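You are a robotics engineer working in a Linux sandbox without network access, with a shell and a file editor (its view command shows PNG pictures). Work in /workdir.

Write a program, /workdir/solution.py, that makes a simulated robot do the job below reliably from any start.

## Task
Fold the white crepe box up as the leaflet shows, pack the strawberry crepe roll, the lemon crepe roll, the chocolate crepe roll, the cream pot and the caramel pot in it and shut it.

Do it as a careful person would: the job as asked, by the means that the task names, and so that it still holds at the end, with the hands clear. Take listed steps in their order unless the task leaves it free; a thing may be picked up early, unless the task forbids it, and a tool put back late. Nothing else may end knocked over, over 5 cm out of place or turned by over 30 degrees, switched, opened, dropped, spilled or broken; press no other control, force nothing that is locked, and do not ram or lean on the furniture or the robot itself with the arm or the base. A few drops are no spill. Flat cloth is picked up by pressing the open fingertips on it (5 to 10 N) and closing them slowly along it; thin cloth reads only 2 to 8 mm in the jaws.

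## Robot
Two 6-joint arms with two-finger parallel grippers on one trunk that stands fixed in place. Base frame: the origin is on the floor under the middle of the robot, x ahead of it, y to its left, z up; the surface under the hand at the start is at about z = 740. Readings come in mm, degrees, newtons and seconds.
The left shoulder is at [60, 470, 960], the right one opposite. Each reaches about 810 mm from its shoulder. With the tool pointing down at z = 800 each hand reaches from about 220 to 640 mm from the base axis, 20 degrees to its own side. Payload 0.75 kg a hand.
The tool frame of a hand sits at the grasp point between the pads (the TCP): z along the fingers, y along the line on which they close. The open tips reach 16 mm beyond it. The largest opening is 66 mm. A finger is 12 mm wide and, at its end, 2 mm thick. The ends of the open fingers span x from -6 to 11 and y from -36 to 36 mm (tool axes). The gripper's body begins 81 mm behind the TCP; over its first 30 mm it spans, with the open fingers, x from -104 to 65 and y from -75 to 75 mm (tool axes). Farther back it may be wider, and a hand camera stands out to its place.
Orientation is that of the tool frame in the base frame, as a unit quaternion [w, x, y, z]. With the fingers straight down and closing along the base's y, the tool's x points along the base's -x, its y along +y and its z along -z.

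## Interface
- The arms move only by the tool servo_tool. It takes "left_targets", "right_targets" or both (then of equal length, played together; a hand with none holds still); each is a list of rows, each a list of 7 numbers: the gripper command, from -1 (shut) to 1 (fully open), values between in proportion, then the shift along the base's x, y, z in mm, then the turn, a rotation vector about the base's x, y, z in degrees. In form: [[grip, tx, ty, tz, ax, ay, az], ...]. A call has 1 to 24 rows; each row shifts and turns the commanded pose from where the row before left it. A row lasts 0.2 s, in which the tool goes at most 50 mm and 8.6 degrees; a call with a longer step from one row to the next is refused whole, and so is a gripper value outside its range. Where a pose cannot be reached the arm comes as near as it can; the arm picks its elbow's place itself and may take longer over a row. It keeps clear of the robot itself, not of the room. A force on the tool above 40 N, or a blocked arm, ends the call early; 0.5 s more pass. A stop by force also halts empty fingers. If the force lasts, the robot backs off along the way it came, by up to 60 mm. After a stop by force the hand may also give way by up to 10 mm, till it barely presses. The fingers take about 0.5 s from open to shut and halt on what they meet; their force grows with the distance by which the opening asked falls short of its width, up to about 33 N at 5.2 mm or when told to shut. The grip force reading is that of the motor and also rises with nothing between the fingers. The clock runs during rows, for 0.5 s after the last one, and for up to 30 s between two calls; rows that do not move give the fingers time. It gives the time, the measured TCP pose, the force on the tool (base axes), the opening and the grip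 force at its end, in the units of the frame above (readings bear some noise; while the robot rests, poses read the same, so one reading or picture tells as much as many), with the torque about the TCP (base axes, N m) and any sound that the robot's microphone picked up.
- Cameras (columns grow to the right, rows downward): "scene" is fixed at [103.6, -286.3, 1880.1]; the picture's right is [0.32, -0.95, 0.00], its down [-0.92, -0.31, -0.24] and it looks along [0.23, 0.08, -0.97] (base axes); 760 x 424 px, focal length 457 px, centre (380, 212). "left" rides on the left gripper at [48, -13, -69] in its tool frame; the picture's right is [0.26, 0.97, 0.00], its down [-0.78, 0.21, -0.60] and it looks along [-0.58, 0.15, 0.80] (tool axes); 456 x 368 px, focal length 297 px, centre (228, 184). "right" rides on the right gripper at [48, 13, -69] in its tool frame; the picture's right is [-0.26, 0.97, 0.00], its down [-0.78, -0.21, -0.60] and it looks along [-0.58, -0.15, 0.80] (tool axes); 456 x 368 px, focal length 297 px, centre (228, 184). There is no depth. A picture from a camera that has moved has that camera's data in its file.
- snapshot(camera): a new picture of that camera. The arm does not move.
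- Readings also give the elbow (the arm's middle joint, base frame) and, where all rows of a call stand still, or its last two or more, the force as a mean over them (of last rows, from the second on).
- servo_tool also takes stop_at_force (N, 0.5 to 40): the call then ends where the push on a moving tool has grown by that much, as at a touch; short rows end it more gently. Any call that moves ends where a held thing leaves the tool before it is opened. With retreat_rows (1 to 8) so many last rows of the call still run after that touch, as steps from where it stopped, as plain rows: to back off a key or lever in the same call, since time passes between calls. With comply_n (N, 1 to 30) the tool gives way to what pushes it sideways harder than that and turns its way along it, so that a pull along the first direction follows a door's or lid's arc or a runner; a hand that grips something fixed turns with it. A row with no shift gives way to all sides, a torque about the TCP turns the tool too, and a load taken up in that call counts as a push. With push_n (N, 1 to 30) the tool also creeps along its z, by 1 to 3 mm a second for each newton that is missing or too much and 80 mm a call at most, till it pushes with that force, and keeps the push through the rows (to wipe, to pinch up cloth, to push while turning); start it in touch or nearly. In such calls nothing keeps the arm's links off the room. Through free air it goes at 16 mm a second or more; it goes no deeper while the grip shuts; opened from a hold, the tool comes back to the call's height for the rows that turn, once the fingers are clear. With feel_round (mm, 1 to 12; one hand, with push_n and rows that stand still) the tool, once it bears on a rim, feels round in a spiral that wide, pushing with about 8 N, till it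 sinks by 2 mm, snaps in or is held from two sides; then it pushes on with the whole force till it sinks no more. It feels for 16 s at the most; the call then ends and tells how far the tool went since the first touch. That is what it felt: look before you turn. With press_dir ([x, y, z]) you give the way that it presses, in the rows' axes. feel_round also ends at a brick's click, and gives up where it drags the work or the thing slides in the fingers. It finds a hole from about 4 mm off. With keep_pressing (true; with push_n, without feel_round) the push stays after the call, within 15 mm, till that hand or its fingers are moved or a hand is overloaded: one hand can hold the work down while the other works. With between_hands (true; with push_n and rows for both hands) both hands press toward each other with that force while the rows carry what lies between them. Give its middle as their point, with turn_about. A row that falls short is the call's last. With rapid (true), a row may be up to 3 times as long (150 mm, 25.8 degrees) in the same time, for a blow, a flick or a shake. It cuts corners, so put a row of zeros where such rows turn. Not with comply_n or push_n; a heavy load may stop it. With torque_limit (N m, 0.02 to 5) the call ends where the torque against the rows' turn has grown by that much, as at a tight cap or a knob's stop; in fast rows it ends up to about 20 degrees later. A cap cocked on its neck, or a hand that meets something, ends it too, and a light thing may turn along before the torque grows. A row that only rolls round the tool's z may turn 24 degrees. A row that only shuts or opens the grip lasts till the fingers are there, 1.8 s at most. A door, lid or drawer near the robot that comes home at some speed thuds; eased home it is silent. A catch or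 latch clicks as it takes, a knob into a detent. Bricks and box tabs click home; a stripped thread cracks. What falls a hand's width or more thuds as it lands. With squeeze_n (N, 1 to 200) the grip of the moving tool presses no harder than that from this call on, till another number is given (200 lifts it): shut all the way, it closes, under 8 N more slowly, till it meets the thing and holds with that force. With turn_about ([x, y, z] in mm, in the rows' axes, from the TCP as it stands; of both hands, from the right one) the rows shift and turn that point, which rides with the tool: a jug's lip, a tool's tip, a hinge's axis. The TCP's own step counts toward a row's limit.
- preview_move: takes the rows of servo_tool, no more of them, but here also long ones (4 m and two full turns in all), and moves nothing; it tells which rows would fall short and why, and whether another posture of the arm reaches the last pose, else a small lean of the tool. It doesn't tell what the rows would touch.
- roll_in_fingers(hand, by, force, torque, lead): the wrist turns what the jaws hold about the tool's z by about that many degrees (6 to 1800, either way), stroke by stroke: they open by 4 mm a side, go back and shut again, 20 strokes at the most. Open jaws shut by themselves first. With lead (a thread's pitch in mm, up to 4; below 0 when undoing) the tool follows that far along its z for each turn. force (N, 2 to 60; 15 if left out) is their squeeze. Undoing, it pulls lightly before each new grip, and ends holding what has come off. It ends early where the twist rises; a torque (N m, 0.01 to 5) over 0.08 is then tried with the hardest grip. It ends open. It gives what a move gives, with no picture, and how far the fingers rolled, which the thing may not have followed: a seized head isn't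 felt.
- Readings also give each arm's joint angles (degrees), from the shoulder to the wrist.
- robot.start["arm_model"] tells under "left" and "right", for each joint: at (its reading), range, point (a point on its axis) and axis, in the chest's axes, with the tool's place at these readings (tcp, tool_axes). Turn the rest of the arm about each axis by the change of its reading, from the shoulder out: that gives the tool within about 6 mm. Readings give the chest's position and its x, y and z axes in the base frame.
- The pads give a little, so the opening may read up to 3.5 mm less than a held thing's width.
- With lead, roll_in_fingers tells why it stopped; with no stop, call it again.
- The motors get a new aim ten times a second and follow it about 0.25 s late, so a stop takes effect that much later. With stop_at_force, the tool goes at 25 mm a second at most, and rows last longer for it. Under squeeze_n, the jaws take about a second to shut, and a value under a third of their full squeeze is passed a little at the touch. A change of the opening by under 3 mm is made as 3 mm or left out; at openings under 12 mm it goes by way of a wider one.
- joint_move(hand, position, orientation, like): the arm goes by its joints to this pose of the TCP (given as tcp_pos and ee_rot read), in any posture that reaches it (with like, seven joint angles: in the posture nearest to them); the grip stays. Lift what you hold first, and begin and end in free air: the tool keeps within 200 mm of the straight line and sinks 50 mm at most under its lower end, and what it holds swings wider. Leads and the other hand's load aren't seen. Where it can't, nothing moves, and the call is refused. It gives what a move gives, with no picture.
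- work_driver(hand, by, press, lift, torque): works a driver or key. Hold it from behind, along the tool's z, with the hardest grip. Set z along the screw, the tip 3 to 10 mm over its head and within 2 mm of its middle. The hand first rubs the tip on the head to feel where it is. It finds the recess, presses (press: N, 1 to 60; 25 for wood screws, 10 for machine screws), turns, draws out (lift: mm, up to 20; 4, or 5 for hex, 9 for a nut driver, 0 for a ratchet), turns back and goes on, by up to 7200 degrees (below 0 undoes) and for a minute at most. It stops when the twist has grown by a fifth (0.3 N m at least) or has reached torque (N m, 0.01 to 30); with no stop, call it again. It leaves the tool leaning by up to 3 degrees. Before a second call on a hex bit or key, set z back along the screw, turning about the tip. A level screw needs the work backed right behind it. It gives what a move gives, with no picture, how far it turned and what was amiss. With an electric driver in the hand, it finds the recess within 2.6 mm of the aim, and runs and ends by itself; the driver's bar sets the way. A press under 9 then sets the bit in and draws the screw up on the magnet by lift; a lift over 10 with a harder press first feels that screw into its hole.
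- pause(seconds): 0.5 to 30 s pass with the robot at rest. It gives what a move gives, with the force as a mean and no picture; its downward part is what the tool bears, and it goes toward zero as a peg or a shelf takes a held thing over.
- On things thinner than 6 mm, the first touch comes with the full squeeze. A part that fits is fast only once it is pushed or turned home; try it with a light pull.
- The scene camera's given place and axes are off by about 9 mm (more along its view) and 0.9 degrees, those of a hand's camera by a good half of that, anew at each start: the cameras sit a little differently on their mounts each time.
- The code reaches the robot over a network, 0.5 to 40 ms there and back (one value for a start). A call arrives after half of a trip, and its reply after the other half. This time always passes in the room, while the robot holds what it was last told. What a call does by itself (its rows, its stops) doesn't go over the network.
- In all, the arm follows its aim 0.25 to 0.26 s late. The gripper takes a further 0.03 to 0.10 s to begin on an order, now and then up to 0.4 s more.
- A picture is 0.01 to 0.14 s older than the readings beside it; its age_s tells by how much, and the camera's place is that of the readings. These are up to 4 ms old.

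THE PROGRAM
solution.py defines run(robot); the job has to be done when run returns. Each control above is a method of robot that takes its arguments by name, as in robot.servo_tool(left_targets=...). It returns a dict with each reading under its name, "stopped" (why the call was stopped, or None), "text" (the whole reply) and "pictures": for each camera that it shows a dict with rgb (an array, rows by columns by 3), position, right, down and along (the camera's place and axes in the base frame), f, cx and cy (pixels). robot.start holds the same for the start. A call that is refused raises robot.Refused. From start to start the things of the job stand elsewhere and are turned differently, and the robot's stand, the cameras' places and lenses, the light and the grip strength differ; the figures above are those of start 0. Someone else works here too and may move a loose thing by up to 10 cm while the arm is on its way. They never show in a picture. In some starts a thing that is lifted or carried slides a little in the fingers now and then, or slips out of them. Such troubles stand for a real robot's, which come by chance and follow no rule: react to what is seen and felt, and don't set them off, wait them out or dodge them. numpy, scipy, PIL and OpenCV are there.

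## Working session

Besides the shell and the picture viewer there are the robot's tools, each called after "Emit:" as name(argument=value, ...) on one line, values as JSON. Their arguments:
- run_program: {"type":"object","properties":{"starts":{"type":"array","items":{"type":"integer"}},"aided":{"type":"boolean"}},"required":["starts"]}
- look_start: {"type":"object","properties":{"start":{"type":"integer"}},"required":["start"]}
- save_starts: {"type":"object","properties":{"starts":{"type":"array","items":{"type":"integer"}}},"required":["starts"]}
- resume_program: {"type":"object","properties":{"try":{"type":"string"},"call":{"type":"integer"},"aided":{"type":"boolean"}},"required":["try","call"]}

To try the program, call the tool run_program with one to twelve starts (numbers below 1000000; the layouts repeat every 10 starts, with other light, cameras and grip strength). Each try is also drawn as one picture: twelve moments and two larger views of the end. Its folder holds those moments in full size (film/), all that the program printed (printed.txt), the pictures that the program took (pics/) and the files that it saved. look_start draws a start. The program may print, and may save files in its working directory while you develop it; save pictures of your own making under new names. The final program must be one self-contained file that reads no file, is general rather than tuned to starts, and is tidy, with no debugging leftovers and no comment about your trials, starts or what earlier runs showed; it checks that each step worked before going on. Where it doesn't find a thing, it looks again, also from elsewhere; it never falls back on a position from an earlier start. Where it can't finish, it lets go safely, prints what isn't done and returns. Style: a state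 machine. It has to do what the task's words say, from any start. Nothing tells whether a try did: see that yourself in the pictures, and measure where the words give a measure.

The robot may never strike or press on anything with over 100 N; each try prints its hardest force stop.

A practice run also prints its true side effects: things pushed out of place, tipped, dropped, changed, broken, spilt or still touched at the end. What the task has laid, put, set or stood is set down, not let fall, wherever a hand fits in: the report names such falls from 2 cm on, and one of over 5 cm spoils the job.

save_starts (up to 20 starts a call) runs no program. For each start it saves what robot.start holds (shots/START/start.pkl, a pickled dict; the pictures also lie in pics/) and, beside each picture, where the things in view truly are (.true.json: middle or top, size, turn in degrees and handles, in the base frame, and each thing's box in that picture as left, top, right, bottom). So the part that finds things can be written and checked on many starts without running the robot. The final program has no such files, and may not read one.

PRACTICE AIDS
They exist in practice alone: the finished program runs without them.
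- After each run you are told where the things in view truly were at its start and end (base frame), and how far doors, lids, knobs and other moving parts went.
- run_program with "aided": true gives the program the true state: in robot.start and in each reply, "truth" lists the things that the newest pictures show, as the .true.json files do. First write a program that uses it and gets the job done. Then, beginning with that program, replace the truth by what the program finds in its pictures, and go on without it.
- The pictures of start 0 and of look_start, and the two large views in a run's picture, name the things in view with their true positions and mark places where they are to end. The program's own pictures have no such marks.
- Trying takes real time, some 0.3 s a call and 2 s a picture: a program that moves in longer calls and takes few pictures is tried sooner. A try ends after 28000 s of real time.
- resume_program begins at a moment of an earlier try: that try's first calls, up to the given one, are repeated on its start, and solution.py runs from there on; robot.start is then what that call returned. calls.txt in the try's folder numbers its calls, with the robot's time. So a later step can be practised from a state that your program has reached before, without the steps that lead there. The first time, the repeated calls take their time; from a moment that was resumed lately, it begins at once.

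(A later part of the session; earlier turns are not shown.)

```bash
cd /workdir; cat src/e_goods.py src/f_cell.py
```

```text
# ------------------------------------------------------------------------------------- goods

TALL = 21.0         # the height of rolls and pots


class Item:
    """A roll or a pot: its size, its colour (ranges of hue, saturation and value) and where it lies."""

    def __init__(self, name, length, width, hues, saturations, values=(.25, 9)):
        self.name, self.length, self.width = name, length, width
        self.colour = (hues, saturations, values)
        self.round = length == width
        self.place, self.yaw = None, 0.0
        self.seen = None        # its place and yaw as a hand's camera last showed them
        self.berth = None       # its x, y and yaw in the box's axes, once it is packed
        self.absent = []        # places where a hand's camera has shown that it is not

    def glaring(self):
        """The same item as it looks where it mirrors the light."""
        (low, high), (least, most), values = self.colour
        return Item(self.name, self.length, self.width, (low - 5, high), (min(least, .33), most), values)

    def spine(self, place, yaw):
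        """Points along its middle; it reaches half its width from them."""
        reach = (self.length - self.width) / 2
        return place + np.linspace(-reach, reach, 5)[:, None] * vec(cos(yaw), sin(yaw), 0)

    def template(self, yaw, step, smear):
        """Weights that answer, on a chart, to its body, to the ring round it and to its ends."""
        ticks = np.arange(-(count := int((self.length / 2 + 16 + norm(smear)) / step)), count + 1) * step
        points = np.dstack(np.meshgrid(ticks, ticks, indexing='ij'))
        along, across = (np.array([(points + smear * t) @ axis for t in np.linspace(-1, 1, 5)])
                         for axis in (vec(cos(yaw), sin(yaw)), vec(-sin(yaw), cos(yaw))))
        beyond = np.maximum(np.abs(along) - (self.length - self.width) / 2, 0)
        outside = np.hypot(beyond, across).min(0) - self.width / 2 - 2
        body = np.clip(-outside / 8, 0, 1)
        ring = np.clip(1 - np.abs(outside - 7) / 7, 0, 1)
        ends = body * (np.abs(along[2]) > self.length / 2 - 22)
        return [(weights / weights.sum()).astype(np.float32) for weights in (body, ring, ends)]


def make_items():
    return [Item('strawberry crepe roll', 120, 32, (-15, 14), (.25, 1)),
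            Item('lemon crepe roll', 120, 32, (41, 60), (.4, 1)),
            Item('chocolate crepe roll', 120, 32, (12, 29), (.12, .95), (.12, 1.7)),
            Item('cream pot', 43, 43, (205, 245), (.14, 1)),
            Item('caramel pot', 43, 43, (23, 35), (.64, 1), (.55, 9))]


PASTRY = ((27, 42), (.28, .74), (.45, 9))       # the colour of a roll's bare ends


class Chart:
    """A picture redrawn as a map of a level plane, its colours taken relative to the table's grey."""

    def __init__(self, view, grey, middle, half, step):
        self.step = step
        x, y = np.meshgrid(*(np.arange(-size, size + 1, step) for size in half), indexing='ij')
        self.points = middle + np.dstack([x, y, np.zeros_like(x)])
        self.seen = view.sees(self.points)
        self.smear = (middle - view.eye)[:2] / (view.eye - middle)[2] * TALL * .3      # seen aslant, a thing covers more ground
        rgb = cv2.GaussianBlur((view.rgb / grey).astype(np.float32), (0, 0), 1.5 if view.arm else .5)
        self.hsv = cv2.cvtColor(sample(rgb, view.project(self.points)), cv2.COLOR_RGB2HSV)
        self.hsv[..., 0] = (self.hsv[..., 0] + 60) % 360 - 60

    def coloured(self, colour):
        low, high = np.transpose(colour)
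        return np.all((self.hsv >= low) & (self.hsv <= high), -1) & self.seen

    def at(self, image, points):
        """The values, at these points, of an image that is laid out like the chart."""
        return sample(image.astype(np.float32), ((points - self.points[0, 0]) / self.step)[None, :, 1::-1])[0]

    def find(self, item, least, absent=(), within=np.inf):
        """Where the item lies, as (place, yaw), or None if it isn't within that distance of the chart's middle."""
        own = self.coloured(item.colour)
        near = np.linalg.norm(self.points - self.points.mean((0, 1)), axis=2) < within
        for place in absent:
            own &= np.linalg.norm(self.points - place, axis=2) > 45
        bare = own if item.round else self.coloured(PASTRY)
        whole = cv2.morphologyEx((own | bare).astype(np.float32), cv2.MORPH_CLOSE, np.ones((int(12 / self.step) | 1,) * 2))
        whole += .3 * ~self.seen

        def best(yaw):
            body, ring, ends = item.template(yaw, self.step, self.smear)
            scores = cv2.filter2D(whole, -1, body - ring) * near
            for image, weights in ((own, body), (bare, ends)):
                scores *= np.minimum(cv2.filter2D(image.astype(np.float32), -1, weights, borderType=cv2.BORDER_CONSTANT) / .3, 1)
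            return scores.max(), yaw, np.unravel_index(scores.argmax(), scores.shape)

        score, yaw, cell = max(map(best, [0] if item.round else range(0, 180, 12)))
        if not item.round:
            score, yaw, cell = max(map(best, range(yaw - 8, yaw + 9, 2)))
        self.score = score  # dev
        return (self.points[cell].copy(), float(yaw)) if score > least else None

    def bare(self, seeds):
        """Where bare table is: the smooth grey stretches that these points lie on."""
        smooth = cv2.GaussianBlur(np.log(self.hsv[..., 2] + .15), (0, 0), 1.2)
        rough = np.hypot(cv2.Sobel(smooth, cv2.CV_32F, 1, 0), cv2.Sobel(smooth, cv2.CV_32F, 0, 1)) / 8 / self.step
        plain = (rough < .0065) & (self.hsv[..., 1] < .14) & (self.hsv[..., 2] > .42) & (self.hsv[..., 2] < 1.7) & self.seen
        plain = cv2.morphologyEx(plain.astype(np.uint8), cv2.MORPH_OPEN, np.ones((7, 7)))
        labels = cv2.connectedComponents(plain)[1]
        cells = np.round((seeds - self.points[0, 0])[:, :2] / self.step).astype(int).clip(0, np.array(plain.shape) - 1)
        return np.isin(labels, labels[tuple(cells.T)]) & (labels > 0)
# ---------------------------------------------------------------------------- the work place

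CLEAR_X = 480.0     # up to here nothing tall stands on the table
STILL = 0.01        # the spread of something that is taken as known


def leaning(arm, away, outward, closing):
    """Tool axes with the hand leaning away from the robot and out to its own side."""
    lean = vec(np.tan(np.radians(away)), np.tan(np.radians(outward)) * arm.side, 1)
    return tool_axes(-lean, closing)


def drawn_in(target):
    """The same Way, but no farther out than where the table is clear of tall things."""
    return target._replace(p=np.minimum(target.p, vec(CLEAR_X, np.inf, np.inf)))


def between(name, low, high):
    """Guesses at a crease's angle."""
    return [{name: angle} for angle in np.arange(low, high + .1, 2)]


def free_pose(box, shift):
    """The box's pose on the table, as an unknown for a fit."""
    return box.pose, box.pose.copy(), vec(shift, shift, STILL, STILL, STILL, shift / 3)


def off_blank(points, poses):
    """How far these points lie outside the flat blank at any of these poses."""
    distances = []
    for pose in poses:
        local = (points - pose[:3]) @ turn(pose[5] * EZ)
        distances.append(np.maximum(np.abs(local[..., 0]) - 155, np.abs(local[..., 1] + 93.5) - 313.5))
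    return np.min(distances, 0)


class Cell:
    """The robot with what it knows of the box, and the moves that all steps share."""

    def __init__(self, link):
        self.robot = Robot(link)
        self.box = Box(400, 0)
        self.unsure = []        # lists of guesses at the creases' angles, for the next pictures to choose from
        self.scene_error = np.zeros(6)
        self.setbacks = 0       # how often the present state has gone wrong
        self.load = None        # the arm that carries an item, and its TCP's height at the table
        self.greys = {}         # the table's colour in each camera

    @property
    def left(self):
        return self.robot.left

    @property
    def right(self):
        return self.robot.right

    def view(self, camera):
        return View(self.robot, getattr(camera, 'name', camera), self.scene_error)

    def choose_rests(self):
        """Find for each arm the pose in which it hides least of the table from the scene camera."""
        eye = self.view('scene').eye
        spots = np.array([(x, y, TABLE) for x in range(260, 720, 30) for y in range(-600, 601, 30)])
        weights = np.where((spots[:, 0] < 560) & (np.abs(spots[:, 1]) < 400), 3, 1)
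        for arm in self.robot.arms:
            def cost(rest):
                return weights @ hidden(arm.solids(arm.reach(rest)), eye, spots, 9) + norm(rest.p - vec(400, 0, 850)) / 20

            turns = [turn(angle * arm.side * EZ) for angle in range(-90, 46, 15)]
            arm.rest = min((Way(arm.shoulder + R @ vec(radius, 0, height), R @ DOWN, OPEN)
                            for R in turns for radius, height in ((230, 60), (160, 20), (200, 150))), key=cost)

    @staticmethod
    def at_rest(arm):
        return norm(arm.aimed().p - arm.rest.p) < 15

    def park(self, *arms):
        """Take the hands up and out of the scene camera's view."""
        away = {arm: arm.rest for arm in arms or self.robot.arms if not self.at_rest(arm)}
        if away:
            self.robot.swing(away)

    def find_blank(self):
        """Find the flat blank in the scene camera's view; after a setback the hands' cameras help.  Gives that view."""
        scene, self.box = self.view('scene'), Box(430, 0)
        views = [scene] + (self.look_round() if self.setbacks else [])
        self.box.pose = search(views, self.box, [*range(-48, 49, 3), *range(132, 229, 3)], 230, 9)[0]
        self.box.pose = search([scene], self.box, self.box.pose[5] + np.arange(-4, 5, 2), 60, 4)[0]
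        fit([scene], self.box, [free_pose(self.box, 20)], (8, 5, 3))
        if scene.agreement(self.box) < .5:
            raise Trouble('the flat box is not to be seen')
        return scene

    def look_round(self):
        """Pictures of the table from both hands' cameras, in many postures."""
        views = []
        for x, y, z, away, outward, roll in (
                (370, 190, 980, 0, 0, 0), (400, 170, 880, 0, 0, 73), (330, 200, 850, 0, 45, 0), (450, 150, 850, -20, 25, 0),
                (480, 250, 860, -40, 10, -90), (400, 250, 880, 0, 0, -90), (330, 250, 860, 40, 10, -90)):
            self.robot.swing({arm: Way(vec(x, y * arm.side, z), leaning(arm, away, outward, turn(EZ * roll * arm.side) @ EY))
                              for arm in self.robot.arms})
            self.robot.wait(.5)
            views += [self.view(arm) for arm in self.robot.arms]
        return views

    def calibrate(self, scene):
        """Learn the joints' and cameras' errors, and the table's colour, from pictures of the flat blank."""
        box, arms, taken, views = self.box, self.robot.arms, [scene], self.look_round()
        scene_error = (self.scene_error, 0, vec(9, 9, 12, .9, .9, .9))

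        def adjust(spans):
            unknowns = [(box.pose, vec(0, 0, TABLE + CARD / 2, 0, 0, 0), vec(1e4, 1e4, STILL, STILL, STILL, 1e4)), scene_error]
            for arm in arms:
                unknowns += [(arm.offset, 0, vec(1.2, .6, .6, 2.5, 2, 2.5)), (arm.mount, 0, vec(6, 6, 6, .45, .45, .45))]
            fit(taken, box, unknowns + [(view.slack, 0, vec(.7, .7, .7, .15, .15, .15)) for view in taken[1:]], spans)

        def prepare(view, reach):
            view.slack[:] = 0
            view.update()
            align(view, box, reach)
            fit([view], box, [(view.slack, 0, vec(10, 10, 10, 3, 3, 3))], (12, 8, 5, 3))
            support, weights = view.support(box)
            return (support - .7) @ weights

        before = [arm.offset.copy() for arm in arms]
        shift = common_place(views, box)
        box.pose[:3] += shift
        self.scene_error[:3] += shift
        scene.update()
        for reach, most in ((60, 2), (45, 4), (45, 8), (30, 8)):
            merits = {view: prepare(view, reach) for view in views if view not in taken}
            taken += [view for view in sorted(merits, key=merits.get, reverse=True)[:most] if merits[view] > 0]
            adjust((5, 4, 3))
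            scene.mask()
            fit([scene], box, [scene_error], (16, 10, 6))
            taken[1:] = [view for view in taken[1:] if view.agreement(box) > .7]
        adjust((4, 3))
        for arm, offset in zip(arms, before):
            arm.aim = arm.aim + arm.offset - offset
        if scene.agreement(box) < .6 or min(sum(view.arm is arm for view in taken) for arm in arms) < 3:
            raise Trouble('the pictures of the flat box do not agree')
        spots = vec(430, 0, TABLE) + grid(480, 10) * vec(.27, 1, 0)
        spots = spots[off_blank(spots, [box.pose]) > 15]
        for camera in (None, *arms):
            self.greys[camera] = np.median(np.vstack([view.colours(spots) for view in (scene, *views) if view.arm is camera]), 0)

    def look(self, *arms):
        """Bring the box up to date from the scene camera and these hands' cameras.  Gives the scene view."""
        views = [self.view(camera) for camera in ('scene', *arms)]
        self.update(views)
        return views[0]

    def likely_poses(self, views, panels):
        """Where the box may be, going by these panels: first near where it was, then farther off."""
        box = self.box.folded({})
        near = lambda: search(views, box, box.pose[5] + np.arange(-4, 5, 2), 16, 4, panels)
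        first, *others = near()
        yield from (first, box.pose, *others[:2])
        for box.pose in search(views[:1], box, box.pose[5] + np.arange(-45, 46, 3), 140, 7, panels)[:3]:
            yield near()[0]

    def refine(self, views, pose, sure):
        """The box as it fits the views from this pose on, with its unsure creases as they bear out best."""
        box = self.box.folded({})
        box.pose[:], spreads = pose, np.where((np.abs(box.angles) > 1) & (len(views) > 1), 1, STILL)
        for view in views:
            view.slack[:] = 0
            view.update()
        slack = [(view.slack, 0, vec(.5, .5, .5, .12, .12, .12) * (1 if view.arm else vec(3, 3, 3, .2, .2, .8)))
                 for view in views if views[1:]]
        fit(views, box, [free_pose(box, 5)] + slack, (8, 5), sure)
        for guesses in self.unsure:
            box = box.folded(max(guesses, key=lambda angles: merit(views, box.folded(angles), carried(angles), 1.3)))
            spreads[[INDEX[name] for name in guesses[0]]] = 10 / len(guesses[0])
        fit(views, box, [free_pose(box, 5), (box.angles, box.angles.copy(), spreads)] + slack, (6, 4, 3))
        return box

    def update(self, views):
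        """Fit the box to the views, of which the first is the scene camera's."""
        sure, trials = ~carried(name for guesses in self.unsure for name in guesses[0]), []
        for pose in self.likely_poses(views, sure):
            box = self.refine(views, pose, sure)
            agreements = [view.agreement(box) for view in views]
            trials.append((merit(views, box) - norm(box.pose - self.box.pose) / 8, max(agreements), box))
            if agreements[0] > .8 and min(agreements) > .7:
                break
        _, agreement, box = max(trials, key=lambda trial: trial[0])
        if agreement < .6:
            raise Trouble('the box is not to be seen')
        self.box.pose[:], self.box.angles[:], self.unsure = box.pose, box.angles, []

    def rise(self, *arms, by=60, grip=None):
        self.robot.move({arm: Way(arm.aimed().p + EZ * by, arm.aimed().R, grip) for arm in arms})

    def drag(self, goal):
        """Slide the box to a pose, with a fingertip of each hand pressing on it."""
        robot, start = self.robot, self.box.pose.copy()
        choices = {self.left: product((0, -50, 50), (104.5,), (57.5,), (-5, 12)) if self.box['front'] > 80 else
                   product((0, -45, 45), (30, 65, -10), (CARD,), (-5, 12)),
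                   self.right: product((0, 50, -50), (-260, -210, -310), (CARD,), (-5, 12))}

        def at(arm, spot, t, height, push=None):
            box, (x, y, z, away) = self.box.folded({}), spot
            box.pose = start + (goal - start) * t
            return way(box.at(x, y, z + height), leaning(arm, away, 20, EY), grip=0, push=push)

        def unease(arm, spot):
            ends = [at(arm, spot, t, height) for t in (0, 1) for height in (0, 90)]
            joints = [arm.reach(end) for end in ends]
            if any(q is None for q in joints):
                return np.inf
            least = np.min(joints[::2], 0)
            return max(0, 45 - least[2]) + max(0, 28 - least[4]) + max(0, 310 - ends[0].p[0]) / 2

        spots = {arm: min(choices[arm], key=lambda spot: unease(arm, spot)) for arm in robot.arms}
        robot.swing({arm: at(arm, spots[arm], 0, 90) for arm in spots})
        self.look(self.left)
        start = self.box.pose.copy()
        robot.move({arm: at(arm, spots[arm], 0, 12) for arm in spots})
        robot.settle(*spots, within=1.5)
        robot.move({arm: at(arm, spots[arm], 0, -3, -8 * EZ) for arm in spots}, speed=5)
        paths, pushes = {}, {}
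        for arm, spot in spots.items():
            height = arm.pose().p[2] - at(arm, spot, 0, 0).p[2] - 1
            pushes[arm] = 1.5 * unit(at(arm, spot, 1, 0).p - at(arm, spot, 0, 0).p + 1e-6) - 10 * EZ
            paths[arm] = [at(arm, spot, t, height, pushes[arm]) for t in np.linspace(.2, 1, 5)]
        robot.move(paths, speed=8)
        for _ in range(3):
            misses = {arm: (paths[arm][-1].p - arm.pose().p) * vec(1, 1, 0) for arm in spots}
            self.note(self.right, [], 'drag %s' % np.round(list(misses.values()))[:, :2].ravel())
            if max(map(norm, misses.values())) < 5:
                break
            robot.move({arm: Way(arm.aimed().p + .8 * misses[arm], arm.aimed().R, push=pushes[arm]) for arm in spots}, speed=4)
        miss = np.mean([paths[arm][-1].p - arm.pose().p for arm in spots], 0)
        robot.move({arm: Way(arm.pose().p + EZ * 4, arm.aimed().R) for arm in spots}, speed=4)
        self.rise(*spots, by=90, grip=OPEN)
        self.box.pose = goal - np.r_[miss[:2], 0, 0, 0, 0]
        self.look(*spots)

    def let_go(self):
        """Set down what is carried, open the fingers from what is between them and draw the hands back."""
        robot, openings = self.robot, {arm: OPEN if arm.opening > 1.5 else 0 for arm in self.robot.arms}
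        if self.load:
            (arm, height), self.load = self.load, None
            p, R = arm.pose()[:2]
            if arm.opening > 15:
                openings[arm] = min(OPEN, arm.opening + 12)
                with suppress(Trouble):
                    robot.move({arm: Way(vec(*p[:2], height + 2), R)}, speed=5, stop_at_force=12)
        for arm, opening in openings.items():
            p, R = arm.pose()[:2]
            try:
                robot.move({arm: Way(p - 2 * R[:, 2] + EZ, R, opening)}, hold=4, squeeze_n=200)
                if p[2] < TABLE + 200:
                    robot.move({arm: Way(p - 60 * R[:, 2], R)}, speed=12)
                    robot.move({arm: drawn_in(Way(p - 60 * R[:, 2] + vec(0, 60 * arm.side, 70), R))})
            except Trouble:
                robot.play({arm: [(arm.aim - vec(10, 12, 0, 0, 0, 0), arm.grip, ZERO)]})

    def note(self, arm, name, tag):  # dev
        pass  # dev
```

```bash
cd /workdir; cat src/f_pack.py src/j_job.py
```

```text
# ----------------------------------------------------------------------------------- packing

PAD = TIP - vec(0, 0, 6)        # the point between the pads that is brought to an item's middle
GENTLE = 3.5                    # the squeeze for soft things
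SKEWS = (0, -15, 15, -30, 30)   # how far askew a roll may be taken when it is only moved aside
WORK_POSES = {'far': (365, 140), 'near': (405, 125), 'front': (365, 7), 'lid': (400, -9)}

Grasp = namedtuple('Grasp', 'cost arm heading along across')
Grasp.__doc__ = """A way to hold an item: the hand's turn from the item's length, and its leans."""


def grasp_way(grasp, item, place, yaw):
    axes = turn(EZ * (yaw + grasp.heading)) @ turn(EY * grasp.along) @ turn(EX * grasp.across) @ DOWN
    return way(place + EZ * abs(grasp.across) / 4, axes, PAD, min(OPEN, item.width + 24))


def viewpoint(target):
    """The Way from which the hand's camera has a good view of what it is about to take."""
    return Way(target.p + target.R @ vec(40, 0, -105), target.R, OPEN)


def way_in(target):
    """The Ways by which the hand comes to an item."""
    above = viewpoint(target)
    return [drawn_in(above), above, shifted(target, -32 * target.R[:, 2]), target]


def way_out(target):
    """The Ways by which the hand leaves an item."""
    above = shifted(viewpoint(target), 20 * EZ)
    return [shifted(target, 70 * EZ), above, drawn_in(above)]


class Packer(Cell):
    """Finding, carrying and packing the rolls and pots."""

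    def __init__(self, link):
        super().__init__(link)
        self.items = make_items()
        self.slots = {}
        self.chart = self.bare = self.overhead = self.clutter = None

    def draw(self, view, middle, half, step):
        return Chart(view, self.greys[view.arm], middle, half, step)

    def sight(self, arm, item, middle, half=150, least=.42):
        """Look for an item round a place with a hand's camera."""
        chart = self.draw(self.view(arm), middle, (half, half), 2)
        return chart.find(item, least) or chart.find(item.glaring(), least, (), 25)

    def recall(self, item):
        """Where an item was last seen from near by: the box's walls or the robot may hide it from the scene camera."""
        if item.berth:
            return self.box.at(*item.berth[:2], CARD + 12), self.box.pose[5] + item.berth[2]
        return item.seen

    def seek(self, item):
        """Look for an item with the hands' cameras, from over the box and from all along the table."""
        spots = [self.box.pose[:2], (350, -480), (350, 480), (560, -430), (560, 430), (420, -250), (420, 250), (560, 0)]
        if item.place is not None:
            spots.sort(key=lambda spot: norm(spot - item.place[:2]))
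        for x, y in spots:
            arm = self.left if y > 0 else self.right
            self.robot.swing({arm: Way(vec(x - 110, y + 40 * arm.side, TABLE + 220), leaning(arm, 0, 10, EY), OPEN)})
            item.seen = self.sight(arm, item, vec(min(x, 530), y, TABLE + 12), 260, .55)
            self.park(arm)
            if item.seen:
                return item.seen
        raise Trouble(f'the {item.name} is not to be seen')

    def take_stock(self):
        """Find the box, the items, the bare table and what else stands on it."""
        self.park()
        self.overhead = self.look()
        chart = self.draw(self.overhead, vec(490, 0, TABLE + 12), (300, 720), 3)
        for item in self.items:
            known = self.recall(item)
            found = chart.find(item, .7 if known else .5, item.absent)
            if found and not (known and norm(found[0] - known[0]) < 20):
                item.seen, item.berth, known = None, None, found
            item.place, item.yaw = known or self.seek(item)
            self.book(item)
        self.chart = self.draw(self.overhead, vec(540, 0, TABLE), (360, 720), 3)
        self.bare = self.chart.bare(np.array([(x, y, 0) for x in range(340, 560, 30) for y in range(-480, 481, 30)]))
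        points = self.chart.points
        known = self.bare | (points[..., 0] < CLEAR_X + 60) | (off_blank(points, [self.box.pose]) < 20)
        for item in self.items:
            known |= self.off_item(points, item) < 25
        known = cv2.morphologyEx(known.astype(np.uint8), cv2.MORPH_CLOSE, np.ones((9, 9)))
        self.clutter = np.clip(1 - cv2.distanceTransform(known, cv2.DIST_L2, 3) * chart.step / 25, 0, 1)

    @staticmethod
    def off_item(points, item):
        gaps = points[..., None, :2] - item.spine(item.place, item.yaw)[:, :2]
        return np.linalg.norm(gaps, axis=-1).min(-1) - item.width / 2

    def work_pose(self, name):
        return vec(*WORK_POSES[name], TABLE + CARD / 2, 0, 0, 0)

    def sweep(self, names):
        """The poses that the box passes on its way to these work poses."""
        stops = [self.box.pose] + [self.work_pose(name) for name in names]
        return [a + (b - a) * t for a, b in zip(stops, stops[1:]) for t in np.linspace(0, 1, 5)]

    def off_walls(self, points):
        """How far inside the box's walls these points are, at the least."""
        local = (points - self.box.pose[:3]) @ self.box.axes + 1.5 * EY
        return 98 - np.abs(local[:, :2]).max()

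    def in_box(self, item):
        return self.box['front'] > 80 and self.off_walls(item.spine(item.place, item.yaw)) > item.width / 2 - 6

    def book(self, item):
        """Note where in the box an item lies, if it does."""
        local = (item.place - self.box.pose[:3]) @ self.box.axes
        item.berth = (*local[:2], item.yaw - self.box.pose[5]) if self.in_box(item) else None

    def obstacles(self, item):
        """Points on the tops of the box and of the other items."""
        points = [shift + np.linspace(a, b, 14) @ R.T for name, (shift, R) in self.box.frames().items()
                  for a, b in zip(PANELS[name].outline, np.roll(PANELS[name].outline, 1, 0))]
        ring = np.array([(cos(angle), sin(angle), 0) for angle in range(0, 360, 30)])
        for other in self.items:
            if other is not item:
                points += [point + 9 * EZ + ring * (other.width / 2 - 2) for point in other.spine(other.place, other.yaw)]
        points = np.vstack(points)
        return points[points[:, 2] > TABLE + 8]

    def crowding(self, arm, target, obstacles):
        """How near the hand comes to other things at a Way: 0 if they are far, infinite if it can't go there."""
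        q = arm.reach(target)
        if q is None:
            return np.inf
        parts = arm.solids(q, target.grip)[:-2]
        gap = min(solid.distance((obstacles - origin) @ axes).min() for solid, origin, axes in parts)
        corners = np.vstack([origin + solid.corners @ axes.T for solid, origin, axes in parts[:len(BODY)]])
        if gap < 2 or corners[:, 2].min() < TABLE + 15:
            return np.inf
        behind = self.overhead.ground(self.overhead.project(corners), TABLE)
        exposed = (corners[:, 2] < TABLE + 220) & (corners[:, 0] > CLEAR_X + 50)
        strain = max(0, 38 - q[2]) / 10 + max(0, 22 - q[4]) / 5 + (q[5] / 170) ** 2
        return max(0, 10 - gap) / 4 + strain + .7 * np.sum(self.chart.at(self.clutter, behind) * exposed)

    def grasps(self, item, skews, obstacles):
        """The ways to take an item where it lies, best first."""
        headings = [(heading, 0) for heading in range(0, 360, 20)] if item.round else [
            (flip + skew, skew) for flip in (0, 180) for skew in skews]
        found = []
        for arm in self.robot.arms:
            for (heading, skew), along, across in product(headings, range(-40, 41, 10), (0,) if item.round else (0, -10, 10)):
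                grasp = Grasp((along / 25) ** 2 + (across / 10) ** 2 + (skew / 15) ** 2, arm, heading, along, across)
                target = grasp_way(grasp, item, item.place, item.yaw)
                if all(arm.reach(pose) is not None for pose in way_in(target)):
                    found.append(grasp._replace(cost=grasp.cost + self.crowding(arm, target, obstacles)))
        return sorted((grasp for grasp in found if grasp.cost < np.inf), key=lambda grasp: grasp.cost)

    @staticmethod
    def route(start, end, obstacles):
        """Ways from one to the other that keep a held item just clear of what is below it."""
        bends = np.array([start.p, drawn_in(start).p, drawn_in(end).p, end.p])
        marks = np.r_[0, np.cumsum(np.linalg.norm(np.diff(bends, axis=0), axis=1) + 1e-3)]
        swing, path = turn_vector(end.R @ start.R.T), []
        for t in np.linspace(0, 1, int(marks[-1] / 40) + 3):
            p = vec(*(np.interp(t * marks[-1], marks, column) for column in bends.T))
            below = obstacles[np.linalg.norm(obstacles[:, :2] - p[:2], axis=1) < 140, 2]
            p[2] = start.p[2] + below.max(initial=TABLE + 8) + 12 - TABLE
            path.append(Way(p, turn(swing * t) @ start.R))
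        return path

    def plan(self, item, goals, skews=(0,)):
        """The best grasp, and the turn of the hand's heading, for bringing an item to one of these (cost, place, yaw)."""
        obstacles, best = self.obstacles(item), (np.inf, None)
        for grasp in self.grasps(item, skews, obstacles)[:60]:
            start = grasp_way(grasp, item, item.place, item.yaw)
            for cost, place, yaw in goals:
                for heading in range(0, 360, 30 if item.round else 180):
                    if grasp.cost + cost >= best[0]:
                        continue
                    end = grasp_way(grasp._replace(heading=heading), item, place, yaw)._replace(grip=item.width + 10)
                    total = grasp.cost + cost + self.crowding(grasp.arm, end, obstacles)
                    if total < best[0] and grasp.arm.follows(way_in(start) + self.route(start, end, obstacles) + [end] + way_out(end)):
                        best = (total, (grasp, heading, place, yaw))
        return best[1]

    def approach(self, item, grasp):
        """Bring the open fingers round an item, looking at it twice on the way.  Gives whether it lay as planned."""
        robot, arm = self.robot, grasp.arm
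        outside, above, _, _ = way_in(grasp_way(grasp, item, item.place, item.yaw))
        robot.swing({arm: outside})
        robot.move({arm: above})
        item.berth, item.seen = None, self.sight(arm, item, item.place)
        if not item.seen:
            item.absent.append(item.place)
        elif norm(item.seen[0] - item.place) < 25 and abs(sin(item.seen[1] - item.yaw)) < .25:
            item.place, item.yaw = item.seen[0], item.yaw + wrap(2 * (item.seen[1] - item.yaw)) / 2
            _, _, near, target = way_in(grasp_way(grasp, item, item.place, item.yaw))
            if self.crowding(arm, target, self.obstacles(item)) < np.inf:
                robot.move({arm: near})
                robot.settle(arm, within=1.2)
                item.seen, found = None, self.sight(arm, item, item.place, 90)
                if found and norm(found[0] - item.place) < 25 and abs(sin(found[1] - item.yaw)) < .3:
                    robot.move({arm: target}, speed=7)
                    robot.settle(arm, within=1.5)
                    return True
        robot.move({arm: [above, outside]})
        return False

    def carry(self, item, grasp, heading, place, yaw):
        """Take an item to a place and set it down there, unless it turns out to lie elsewhere."""
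        robot, arm = self.robot, grasp.arm
        if not self.approach(item, grasp):
            return
        robot.set_grip(arm, 0, 6, squeeze_n=GENTLE)
        self.note(arm, [], 'held %s' % item.name)
        obstacles, held = self.obstacles(item), arm.opening
        if abs(held - item.width) > 9:
            raise Trouble(f'the fingers have missed the {item.name}')
        end = grasp_way(grasp._replace(heading=heading), item, place + 1.5 * EZ, yaw)._replace(grip=None)
        path = self.route(arm.aimed(), end, obstacles)
        self.load = (arm, arm.aimed().p[2])
        robot.move({arm: path[0]}, speed=10, holding=True)
        robot.move({arm: path[1:]}, speed=20, holding=True)
        if arm.opening < held - 6:
            raise Slipped(f'the {item.name} has left the fingers')
        robot.move({arm: shifted(end, 26 * EZ)}, speed=12, holding=True)
        robot.settle(arm, within=1.2)
        robot.move({arm: end}, speed=6, holding=True)
        robot.set_grip(arm, held + 11, 3, squeeze_n=200)
        self.load = None
        self.note(arm, [], 'set down')
        *rising, outside = way_out(end)
        robot.move({arm: rising}, speed=18)
        item.absent, item.seen = [], self.sight(arm, item, place)
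        item.place, item.yaw = item.seen or (place, yaw)
        if item.seen:
            self.book(item)
        robot.move({arm: outside})

    def set_aside(self, item, poses):
        """Move an item to a bare spot within easy reach, out of the way of the box at these poses."""
        room = cv2.distanceTransform(self.bare.astype(np.uint8), cv2.DIST_L2, 3) * self.chart.step
        goals = []
        for x, y, yaw in product(range(300, 661, 20), range(-640, 641, 20), (0,) if item.round else (0, 30, 60, 90, 120, 150)):
            place = vec(x, y, TABLE + 12)
            spine = item.spine(place, yaw)
            free = self.chart.at(room, spine).min() - item.width / 2
            if free > 6:
                free = min(free, off_blank(spine, poses).min() - item.width / 2 - 28)
            if free > 6:
                far = max(0, norm(place[:2] - vec(60, 470 * np.sign(y))) - 480) + max(0, x - 500)
                goals.append((norm(place - item.place) / 200 + far / 25 + max(0, 22 - free) / 6, place, yaw))
        plan = self.plan(item, sorted(goals, key=lambda goal: goal[0])[:25], SKEWS)
        if not plan:
            item.absent.append(item.place)
            raise Trouble(f'there is no way to move the {item.name}')
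        self.carry(item, *plan)

    def clear_way(self, names):
        """Move aside what lies where the box is to be worked on."""
        for _ in range(3 * len(self.items)):
            self.take_stock()
            poses = self.sweep(names)
            room = {item: off_blank(item.spine(item.place, item.yaw), poses[1:]).min() - item.width / 2
                    for item in self.items if not self.in_box(item)}
            if min(room.values(), default=np.inf) > 20:
                return
            self.set_aside(min(room, key=room.get), poses)
        raise Trouble('the table round the box does not get clear')

    def shift_box(self, name, within=14):
        """Have the box at one of its work poses, with a clear table round it."""
        goal, within = self.work_pose(name), max(9, within - 6 * self.setbacks)
        for _ in range(4):
            if norm(self.box.pose[:2] - goal[:2]) < within and abs(self.box.pose[5]) < min(within / 3, 4):
                return
            self.clear_way([name])
            self.drag(goal)
        raise Trouble('the box does not slide into place')

    def slot(self, item):
        """Places for an item in the box, as (cost, place, yaw): the rolls side by side, the pots in a row at their ends."""
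        if not self.slots:
            side = np.sign(sum(other.place[1] for other in self.items if other.round)) or 1
            rows = [(x, -28 * side) for x in (50, 0, -50)] + [(x, 64 * side) for x in (31, -31)]
            self.slots = dict(zip(self.items, rows))
        packed, goals = [other for other in self.items if self.in_box(other)], []
        middle, axes = self.box.at(0, -1.5, CARD + 12), self.box.axes
        for x, y, yaw in product(range(-70, 71, 5), range(-70, 71, 5), (90,) if item.round else (90, 0)):
            place, yaw = middle + axes @ vec(x, y, 0), self.box.pose[5] + yaw
            spine = item.spine(place, yaw)
            free = min([self.off_walls(spine)] + [self.off_item(spine, other).min() for other in packed]) - item.width / 2
            if free > 3:
                goals.append((norm(vec(x, y) - self.slots[item]) / 25 + max(0, 9 - free) / 4 + abs(cos(yaw)), place, yaw))
        return sorted(goals, key=lambda goal: goal[0])[:6]

    def pack(self, item):
        """Bring an item into the box, or first to a place from which that is much easier."""
        plan = self.plan(item, self.slot(item))
        if plan and (plan[0].cost < 6 or plan[0].cost < self.grasps(item, SKEWS, self.obstacles(item))[0].cost + 4):
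            self.carry(item, *plan)
        else:
            self.set_aside(item, [self.box.pose])
# --------------------------------------------------------------------------------------- job

class Job(Closer):
    """The state machine.  Each state does one piece of work, checks it and names the next state."""

    clicks = 0          # the clicks that were heard before the front wall went up
    interrupted = None  # the state to go back to after a recovery

    def survey(self):
        self.choose_rests()
        self.park()
        scene = self.find_blank()
        if cos(self.box.pose[5]) < 0:
            self.robot.mirror()
            self.choose_rests()
            scene = self.find_blank()
        self.box.pose[5] = wrap(self.box.pose[5])
        self.calibrate(scene)
        return 'make_room'

    def make_room(self):
        self.clear_way(list(WORK_POSES))
        return 'far_side'

    def raise_wall(self, name, pose, along, bend, seconds, enough):
        """Take a wall one stage further up.  Gives whether it stands."""
        if self.box[name] < enough:
            self.shift_box(pose, 22 if self.box[name] > 5 else 14)
            if self.box[name] < 27:
                self.pinch(self.left, name, along)
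            else:
                self.crease(self.left, name, along, bend, seconds)
        return self.box[name] >= enough

    def far_side(self):
        return 'near_side' if self.raise_wall(('side', FAR), 'far', -72, 141, 20, 72) else 'far_side'

    def near_side(self):
        return 'inner_wall' if self.raise_wall(('side', NEAR), 'near', 72, 142, 20, 72) else 'near_side'

    def inner_wall(self):
        return 'ears' if self.raise_wall('inner', 'near', -18, 140, 2, 55) else 'inner_wall'

    def ears(self):
        for side in (NEAR, FAR):
            if min(self.box[name, side] for name in ('front ear', 'back ear')) < 65:
                self.shift_box('front')
                self.fold_ears(side)
                return 'ears'
        return 'front_wall'

    def front_wall(self):
        if self.box['front'] < 80:
            self.clicks = self.robot.clicks
        if self.robot.clicks == self.clicks:
            self.shift_box('front')
            pin = self.hold_base()
            if self.box['front'] < 80:
                self.roll_front(pin)
            self.fork(pin)
            self.seat_tabs(self.clicks)
        self.park()
        if self.robot.clicks > self.clicks:
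            self.box = self.box.folded({(name, side): 89 for name in ('side', 'front ear') for side in (NEAR, FAR)})
            self.unsure = [[LATCHED] + FRONT_STATES[1:]]
        self.look()
        if self.robot.clicks == self.clicks or self.box['front'] < 80:
            raise Trouble('the front wall has not latched')
        return 'lid_edges'

    def lid_edges(self):
        for name, along, bend, enough in ((('wing', NEAR), -30, 170, 87), (('wing', FAR), 20, 170, 87), ('flap', 0, 125, 55)):
            if self.box[name] < enough:
                self.shift_box('lid', 22 if self.box['wing', NEAR] > 5 else 14)
                self.park(self.left)
                if self.box[name] < 30:
                    self.pinch(self.right, name, along)
                else:
                    self.hem(self.right, name, along, bend)
                return 'lid_edges'
        return 'packing'

    def packing(self):
        self.take_stock()
        for item in self.items:
            if not self.in_box(item):
                self.pack(item)
                return 'packing'
        return 'lid_up'

    def lid_up(self):
        if self.lid_bend() > 11:
            return 'lid_over'
        self.shift_box('lid', 22)
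        self.hold_rim()
        self.lift_lid()
        self.park(self.right)
        self.look()
        return 'lid_up'

    def lid_over(self):
        if self.lid_bend() < 138:
            if self.at_rest(self.left):
                self.hold_rim()
            self.push_lid()
        if self.lid_bend() < 172:
            self.tuck_flap()
            self.park()
            self.robot.wait(5)
            self.box = self.box.folded(SHUT)
            self.look()
        if self.lid_bend() < 172:
            raise Trouble('the lid has not stayed shut')
        return 'done'

    def recover(self):
        self.let_go()
        self.park()
        if self.interrupted != 'survey':
            try:
                self.look()
            except Trouble:
                self.robot.swing({arm: Way(vec(330, 170 * arm.side, 980), DOWN) for arm in self.robot.arms})
                self.look(*self.robot.arms)
        return self.interrupted

    def run(self, state='survey'):
        visits, troubles = Counter(), Counter()
        while state != 'done' and visits[state] < 40 and troubles[state] < 7:
            visits[state] += 1
            self.setbacks = troubles[state]
            try:
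                state = self.step(state)
            except Trouble as trouble:
                print(f'{state}: {trouble}')
                troubles[state] += 1
                if state != 'recover':
                    state, self.interrupted = 'recover', state
        if state != 'done':
            with suppress(Trouble):
                self.let_go()
                self.park()
            print(f'Not done: stopped at {state}.')

    def step(self, state):
        return getattr(self, state)()
```

```bash
cd /workdir; cat src/g_fold.py
```

```text
# ----------------------------------------------------------------------------------- folding

def lasting(bend):
    """The fold that a fresh crease keeps after it has been bent this far."""
    return max(0.0, .58 * (bend - 15.5))


def spring(bend, kept=0.0):
    """The moment, in N mm, with which a wall's crease resists at this bend."""
    return 6 * max(0.0, bend - max(kept, lasting(bend)))


LANE = 45.0         # how far beyond the box's middle the front wall is worked on
FRONT = ['front', 'rim', 'inner']  # dev
LATCHED = {'front': 90, 'rim': 86, 'inner': 93}
HOOKED = {'front': 90, 'rim': 72, 'inner': 107}
FRONT_STATES = [HOOKED] + [{'front': front, 'rim': rim, 'inner': inner} for front in range(30, 67, 3)
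                            for rim, inner in ((0, 65), (0, 75), (25, 76), (42, 73))]


class Folder(Packer):
    """The ways of folding one crease."""

    def flip_for(self, arm, ways):
        """Which finger (+1 or -1) to use so that the arm reaches ways(finger) with the least wrist roll."""
        rolls = {}
        for flip in (1, -1):
            joints = [arm.reach(target) for target in ways(flip)]
            if all(q is not None for q in joints):
                rolls[flip] = max(abs(q[5]) for q in joints)
        if not rolls:
            raise Trouble('the box is out of reach')
        return min(rolls, key=rolls.get)

    def bear_down(self, arm, target, most=32):
        """Land on a Way and press on it as hard as the force limit allows.  Gives its height error."""
        self.robot.move({arm: target._replace(push=-13 * EZ)}, speed=2.5)
        more = np.sqrt(max(0, most ** 2 - norm(arm.force[:2]) ** 2)) - arm.force[2]
        self.robot.move({arm: [target._replace(push=-np.clip(13 + share * more, 13, 30) * EZ) for share in (.5, 1)]})
        return arm.pose().p[2] - target.p[2]

    def press_harder(self, arm, most=36):
        """Add to a downward push till the force reading is this high."""
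        for _ in range(3):
            more = np.sqrt(max(0, most ** 2 - norm(arm.force[:2]) ** 2)) - arm.force[2]
            if more > 1.5:
                change = arm.lag(arm.aim, -.7 * min(more, 12) * EZ) - arm.lag(arm.aim, ZERO)
                self.robot.play({arm: [(arm.aim + change * share, arm.grip, arm.push) for share in (.5, 1, 1)]})

    def pinch(self, arm, name, along):
        """Raise a low panel: one fingertip holds its crease down, the other takes its edge round."""
        robot, low, roll = self.robot, self.box[name] < 13, 50
        start = self.box[name] if self.box[name] > 6 else 0
        flat = self.box.hinge(name, 0)
        span, rise = np.array([flat.out, flat.up]) @ (self.box.lip(name, start) - flat.origin)
        foot, top = -min(5 if name == 'inner' else 10, OPEN - 5 - span), CARD / 2 - 1
        wide, hover, push = min(OPEN, span - foot + 7), 1.1 if low else 6, -21 * EZ - 2 * flat.out
        tilt = atan2(CARD - hover, wide)

        def at(flip, lean, opening=wide, height=0.0, grip=None, push=None):
            flat = self.box.hinge(name, 0)
            place = flat.origin + flat.axis * along + flat.out * foot + flat.up * (top + height)
            axes = turn(flat.axis * (lean - tilt)) @ tool_axes(-flat.up, flat.out * flip)
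            return way(place, axes, finger_tip(-flip, opening), opening if grip is None else grip, push)

        def close(lean, opening):
            """Shut the fingers on the edge.  Gives their opening and where the inner one has come to stand."""
            robot.move({arm: at(flip, lean, opening, grip=span - 5, push=push)}, speed=1.3, hold=4, squeeze_n=11)
            self.note(arm, name, 'squeezed %.1f %.1f' % (arm.place(finger_tip(-flip, arm.opening))[2], arm.place(finger_tip(flip, arm.opening))[2]))
            if arm.opening < span - 3.5:
                raise Slipped('the fingers have missed the edge')
            return arm.opening, (arm.place(finger_tip(-flip, arm.opening)) - self.box.hinge(name, 0).origin) @ flat.out

        def rolled(lean, share=1.0):
            inset = max(0, held + 1 - span)
            opening = held - inset * (1 - cos(lean)) - inset * sin(lean) * (rise + inset * sin(lean) / 2) / span
            return at(flip, lean, opening, grip=min(span, opening) - 5, push=push * share)

        flip = self.flip_for(arm, lambda flip: [at(flip, 0), at(flip, roll), at(flip, 0, height=90)])
        above = lambda: at(flip, 0, height=70 + rise / 2)
        if norm(arm.aimed().p - above().p) > 30:
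            robot.swing({arm: above()})
            self.look(arm)
        robot.move({arm: at(flip, 0, height=9)}, speed=15)
        robot.settle(arm)
        self.unsure = [between(name, max(0, start - 6), .6 * start + 50)]
        lean = 0
        with suppress(Slipped, Overloaded):
            if low:
                # Rock the hand from one fingertip to the other, to feel the tilt at which both are down.
                robot.move({arm: at(flip, 2.5, push=-18 * EZ)}, speed=2.5)
                inner = arm.place(finger_tip(-flip, wide))[2]
                robot.move({arm: at(flip, -2.5, height=2, push=-18 * EZ)}, spin=2)
                tilt = min(4.5, atan2(inner - arm.place(finger_tip(flip, wide))[2] - hover, wide))
                robot.move({arm: at(flip, 0, height=3)})
            top += self.bear_down(arm, at(flip, 0), 29)
            self.note(arm, name, 'landed %.1f %.1f' % (arm.place(finger_tip(-flip, wide))[2], arm.place(finger_tip(flip, wide))[2]))
            held, foot = close(0, span - foot)
            if low:
                # Let the outer fingertip down onto the table beside the edge, to grip as far down as can be.
                robot.move({arm: at(flip, -2, held, .8, held + 3.5, -20 * EZ)}, hold=2)
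                held, foot = close(-1, held)
            lean = 20
            robot.move({arm: [rolled(step) for step in np.r_[np.arange(2.5, roll, 5), roll]]}, spin=8.3, holding=True)
            self.note(arm, name, 'rolled')
            lean = max(0, lasting(start + roll) - start)
            robot.move({arm: [rolled(step, .5) for step in np.linspace(roll, lean, 8)[1:]]}, holding=True)
        robot.move({arm: at(flip, lean, arm.opening, 3, arm.grip)})
        robot.move({arm: at(flip, lean, arm.opening, 6, wide)}, hold=1, squeeze_n=200)
        robot.move({arm: [at(flip, lean / 2, height=14), above()]}, speed=18)
        self.look(arm)

    def crease(self, arm, name, along, bend, seconds):
        """Take a raised panel by its faces, bend it well over and hold it there."""
        robot, start = self.robot, self.box[name]
        press = -EZ * (.6 if name == 'inner' else 1)
        depth = min(self.box.lip(name, start)[2] - TABLE - 2, self.box.lip(name, 90)[2] - TABLE - 22)

        def at(flip, angle, height=0.0, wide=0.0, grip=None, push=None):
            flat = self.box.hinge(name, 0)
            axes = turn(flat.axis * max(0, angle - 90)) @ tool_axes(-flat.up, flat.out * flip)
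            edge = self.box.lip(name, angle) + flat.axis * along + flat.up * height
            slant = min(angle, 90)
            opening = (depth * cos(slant) + CARD) / sin(slant)
            return way(edge, axes, finger_tip(flip, opening) - EZ * depth, opening + wide if grip is None else grip, push)

        flip = self.flip_for(arm, lambda flip: [at(flip, start), at(flip, bend), at(flip, start, 90)])
        robot.swing({arm: at(flip, start, 85, 16)})
        self.look(arm)
        robot.move({arm: at(flip, start, 25, 16)}, speed=15)
        robot.settle(arm)
        robot.move({arm: at(flip, start, 1, 16)}, speed=6)
        half, self.unsure = max(start, 45), [between(name, start - 8, 105)]
        robot.move({arm: [at(flip, angle, 0, -7, push=8 * press) for angle in np.linspace(start, half, 5)]}, squeeze_n=18)
        robot.move({arm: [at(flip, angle, 0, -7, push=8 * press) for angle in np.linspace(half, 90, 9)]}, hold=1, squeeze_n=200)
        self.note(arm, name, 'closed')
        over = np.linspace(90, bend, 13)
        robot.move({arm: [at(flip, angle, grip=0, push=np.interp(angle, (90, bend), (8, 15)) * press) for angle in over[1:]]})
        self.note(arm, name, 'bent')
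        robot.wait(seconds)
        self.note(arm, name, 'held')
        if arm.opening > .8:
            self.unsure = [between(name, 58 if name == 'inner' else 74, 92)]
        robot.move({arm: [at(flip, angle, grip=0, push=5 * press) for angle in over[-2::-1]]})
        robot.move({arm: at(flip, 90, grip=36)}, hold=2)
        robot.move({arm: at(flip, 90, 80, grip=36)})
        self.look(arm)

    def hem(self, arm, name, along, bend):
        """Fold a raised panel nearly flat: one fingertip holds the card inside it, the other finger closes over it."""
        robot, start = self.robot, self.box[name]
        flat = self.box.hinge(name, 0)
        plane = np.array([flat.out, flat.up])
        lip = lambda angle: plane @ (self.box.lip(name, angle) - flat.origin)
        inset = min(OPEN - 5 - lip(start)[0], max(18, (4 - lip(bend) @ vec(cos(50), sin(50))) / cos(50)))
        foot = vec(-inset, CARD / 2 - 1)
        bend = next(angle for angle in np.arange(bend, 90, -1) if (lip(angle) - foot) @ vec(cos(50), sin(50)) > 3)

        def at(flip, angle, height=0.0, wide=0.0, push=None):
            flat = self.box.hinge(name, 0)
            lean = np.interp(angle, (max(start, 60), 140), (0, 50))
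            closing, rising = vec(cos(lean), sin(lean)), vec(-sin(lean), cos(lean))
            face = lip(angle) - np.linspace(0, 40, 41)[:, None] * vec(cos(angle), sin(angle)) - foot
            opening = max(face[face @ rising >= 0] @ closing)
            axes = turn(flat.axis * lean) @ tool_axes(-flat.up, flat.out * flip)
            place = flat.origin + flat.axis * along + flat.out * foot[0] + flat.up * (foot[1] + height)
            opening = min(OPEN, opening + wide)
            return way(place, axes, finger_tip(-flip, opening), opening, push)

        flip = self.flip_for(arm, lambda flip: [at(flip, start), at(flip, bend), at(flip, start, 90)])
        robot.swing({arm: at(flip, start, 100, 12)})
        self.look(arm)
        robot.move({arm: at(flip, start, 9, 12)}, speed=15)
        robot.settle(arm)
        self.unsure = [between(name, start - 8, 115)]
        with suppress(Overloaded):
            robot.move({arm: at(flip, start, 0, 12, -13 * EZ)}, speed=2.5)
            self.note(arm, name, 'landed inset %d bend %d' % (inset, bend))
            robot.move({arm: [at(flip, angle, 0, -2.5, -16 * EZ) for angle in np.arange(start, bend, 4)]}, squeeze_n=20)
            robot.move({arm: at(flip, bend, 0, -3, -16 * EZ)}, hold=3)
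            self.note(arm, name, 'flat')
            robot.move({arm: [at(flip, angle, 0, 2, -8 * EZ) for angle in np.linspace(bend, 75, 12)]}, squeeze_n=200)
        robot.move({arm: at(flip, min(start, 75), 4, 12)}, hold=1, squeeze_n=200)
        robot.move({arm: at(flip, min(start, 75), 100, 12)}, speed=18)
        self.look(arm)

    def fold_ears(self, side, bend=160):
        """Take both ears of a side wall by their faces and bend each well in, while the other holds the box."""
        robot, ears = self.robot, {self.left: ('front ear', side), self.right: ('back ear', side)}
        starts, tilt = {arm: self.box[name] for arm, name in ears.items()}, 15 if side == NEAR else 2

        def at(arm, angle, height=0.0, grip=None):
            box = self.box.folded({('side', side): 90})
            hinge = box.hinge(ears[arm], angle)
            axes = tool_axes(hinge.out * sin(tilt) - EZ * cos(tilt), side * np.cross(hinge.out, EZ))
            return way(hinge.origin + hinge.out * 45 + EZ * (8 + height), axes, grip=grip)

        robot.swing({arm: at(arm, starts[arm], 60, 50) for arm in ears})
        self.look(*ears)
        robot.move({arm: at(arm, starts[arm]) for arm in ears}, speed=15)
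        robot.settle(*ears)
        self.unsure = [between(name, 0, 104) for name in ears.values()]
        robot.move({arm: at(arm, starts[arm], grip=0) for arm in ears}, hold=3, squeeze_n=200)
        for arm, name in ears.items():
            robot.move({arm: [at(arm, angle) for angle in np.linspace(starts[arm], bend, 21)[1:]]}, spin=8, hold=4)
            self.note(arm, name, 'bent')
            robot.move({arm: [at(arm, angle) for angle in np.linspace(bend, 86, 11)[1:]]}, spin=8)
        robot.move({arm: at(arm, 86, grip=30) for arm in ears}, hold=2)
        robot.move({arm: at(arm, 86, 65) for arm in ears}, speed=18)
        self.look(*ears)

    def hold_base(self):
        """Pin the base down with the right hand's fingertips.  Gives the Way that keeps it so."""
        arm, up = self.right, self.box.axes
        axes = up @ leaning(arm, 0, 33, EY)
        at = lambda height: way(self.box.at(LANE, -20, CARD + height), axes, grip=0)
        self.robot.swing({arm: at(90)})
        self.robot.move({arm: at(9)}, speed=15)
        self.robot.settle(arm)
        self.bear_down(arm, at(-1))
        arm.aim, arm.sense = arm.read + arm.offset, np.zeros(6)
        return arm.aimed()

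    def with_brace(self, pin, force, path, **options):
        """Move the left hand, while the right one keeps the box from sliding with it."""
        outward = self.box.axes[:, 1]
        braces = [pin._replace(push=-force * EZ - .7 * outward * (step.push @ outward)) for step in path]
        self.robot.move({self.left: path, self.right: braces}, **options)

    def roll_front(self, pin):
        """Get a left fingertip under the front wall and stand the wall up against the ears."""
        robot, box, arm = self.robot, self.box, self.left
        outward = box.axes[:, 1]

        def along(angle):
            return outward * cos(angle) + EZ * sin(angle)

        def lower_tip(place, lean, opening=OPEN, grip=OPEN, push=ZERO):
            return way(place, tool_axes(-along(90 - lean), outward), finger_tip(1, opening), grip, push)

        def on_wall(angle, radius, proud):
            return box.at(LANE, 106.5, CARD / 2) + along(angle) * radius + along(angle - 90) * proud

        play = partial(self.with_brace, pin, 27)
        robot.swing({arm: lower_tip(on_wall(box['front'], 72, 6) + along(45) * 85, 45)})
        self.look(arm)
        if box['front'] < 22:
            start, self.unsure = box['front'], [between('front', 0, 50)]
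            robot.move({arm: lower_tip(on_wall(start, 70, -7), 45)}, speed=15)
            robot.settle(arm)
            play([lower_tip(on_wall(start, radius, 1), 45, push=-3 * EZ) for radius in (66, 57)], speed=3)
            self.note(arm, FRONT, 'under')
            lift = lambda angle, kept: lower_tip(on_wall(angle, 55.5, .3), 45, push=along(angle + 115) * spring(angle, kept) / 50)
            play([lift(angle, 0) for angle in np.arange(start + 5, 76, 5)])
            self.note(arm, FRONT, 'lifted')
            play([lift(angle, 34) for angle in np.arange(69, 38, -6)] + [lower_tip(on_wall(30, 72, 6), 50)], speed=8)
            self.look(arm)
            if box['front'] < 22:
                raise Trouble('the front wall has not come up')
        kept, self.unsure = box['front'], [FRONT_STATES]
        play([lower_tip(on_wall(kept, radius, 7), 52) for radius in (68, 43)], speed=8)
        robot.settle(arm)
        self.note(arm, FRONT, 'in')
        press = lambda angle: along(angle + 95) * spring(angle, kept) / 44
        play([lower_tip(on_wall(angle, 43, 1.6), np.interp(angle, (50, 90), (52, 42)), push=press(angle))
              for angle in np.linspace(kept, 90, 16)[1:]])
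        self.note(arm, FRONT, 'up')

    def fork(self, pin):
        """Straddle the front wall and draw the inner wall down over the ears, where it hooks."""
        robot, box, arm = self.robot, self.box, self.left
        outward = box.axes[:, 1]
        start = min(box['rim'] + box['inner'], 116)

        def at(total, slack=0.0, down=7.0):
            rim = np.interp(total, (start, 135, 180), (min(box['rim'], 42), 10, 58))
            inner = box.folded({'front': 90, 'rim': rim, 'inner': total - rim}).point('inner', LANE, 166.3 + 40, -CARD / 2)
            outer = box.at(LANE, 106.5 + CARD / 2, min(45, inner[2] - TABLE))
            opening, closing = min(OPEN, norm(outer - inner) + slack), unit(outer - inner)
            push = -outward * np.interp(total, (70, 100, 120), (4, 1.5, 0)) - EZ * np.interp(total, (start, start + 35), (1, down))
            along = box.axes @ turn(EY * np.interp(total, (125, 175), (0, 21))) @ -EZ
            return way(outer, tool_axes(along - closing * (closing @ along), closing), finger_tip(1, opening), opening, push)

        play, self.unsure = partial(self.with_brace, pin, 22), [FRONT_STATES]
        if box['front'] > 80:
            over = at(180, 28, 0)
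            robot.swing({arm: shifted(over, 80 * EZ)})
            play([over], speed=10)
        else:
            play([at(start, 14)], speed=4)
            for a, b in ((start, 120), (120, 150), (150, 175)):
                play([at(total) for total in np.linspace(a, b, 9)], speed=4, spin=3)
                self.note(arm, FRONT, 'fork %d' % b)
        play([at(180, down=2)._replace(grip=0)], hold=6, squeeze_n=12)
        self.note(arm, FRONT, 'shut')

    def over_rim(self, arm, along, back, height):
        """The Way that lays the side of a shut finger across the top of the front wall."""
        place = self.box.at(along, 101 + back * arm.side, 60 + height)
        return way(place, self.box.axes @ leaning(arm, 0, 62, EY), TIP + vec(0, 8.5 * arm.side, -20), grip=0)

    def seat_tabs(self, clicks):
        """Press on the rim, while the left fingers stroke the inner wall down, till both tabs click into their slots."""
        robot, arm, left = self.robot, self.right, self.left
        at, fork = partial(self.over_rim, arm, -62), left.aimed()
        self.rise(arm, by=50)
        robot.move({arm: [at(60, 30), at(0, 12)]}, speed=20)
        robot.settle(arm)
        self.note(arm, FRONT, 'above %.1f' % left.opening)
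        for opening in (0, 0, 0, 14):
            with suppress(Overloaded):
                if not arm.push.any():
                    self.bear_down(arm, at(0, -2), most=33)
                self.press_harder(arm, 35)
                stroke = fork.p * vec(1, 1, 0) + EZ * max(left.pose().p[2] - 7, TABLE + 26)
                robot.move({left: Way(stroke, fork.R, opening, -16 * EZ * (opening == 0))}, speed=1.5, hold=8)
            self.note(arm, FRONT, 'pressed %.1f %s %.1f' % (left.opening, left.force, left.place()[2]))
            if robot.clicks > clicks + 1:
                break
        robot.set_grip(left, 40, 4, squeeze_n=200)
        robot.move({arm: [at(0, 10), at(30, 40), at(130, 70)], left: [Way(fork.p + EZ * up, fork.R) for up in (20, 50, 80)]})
```

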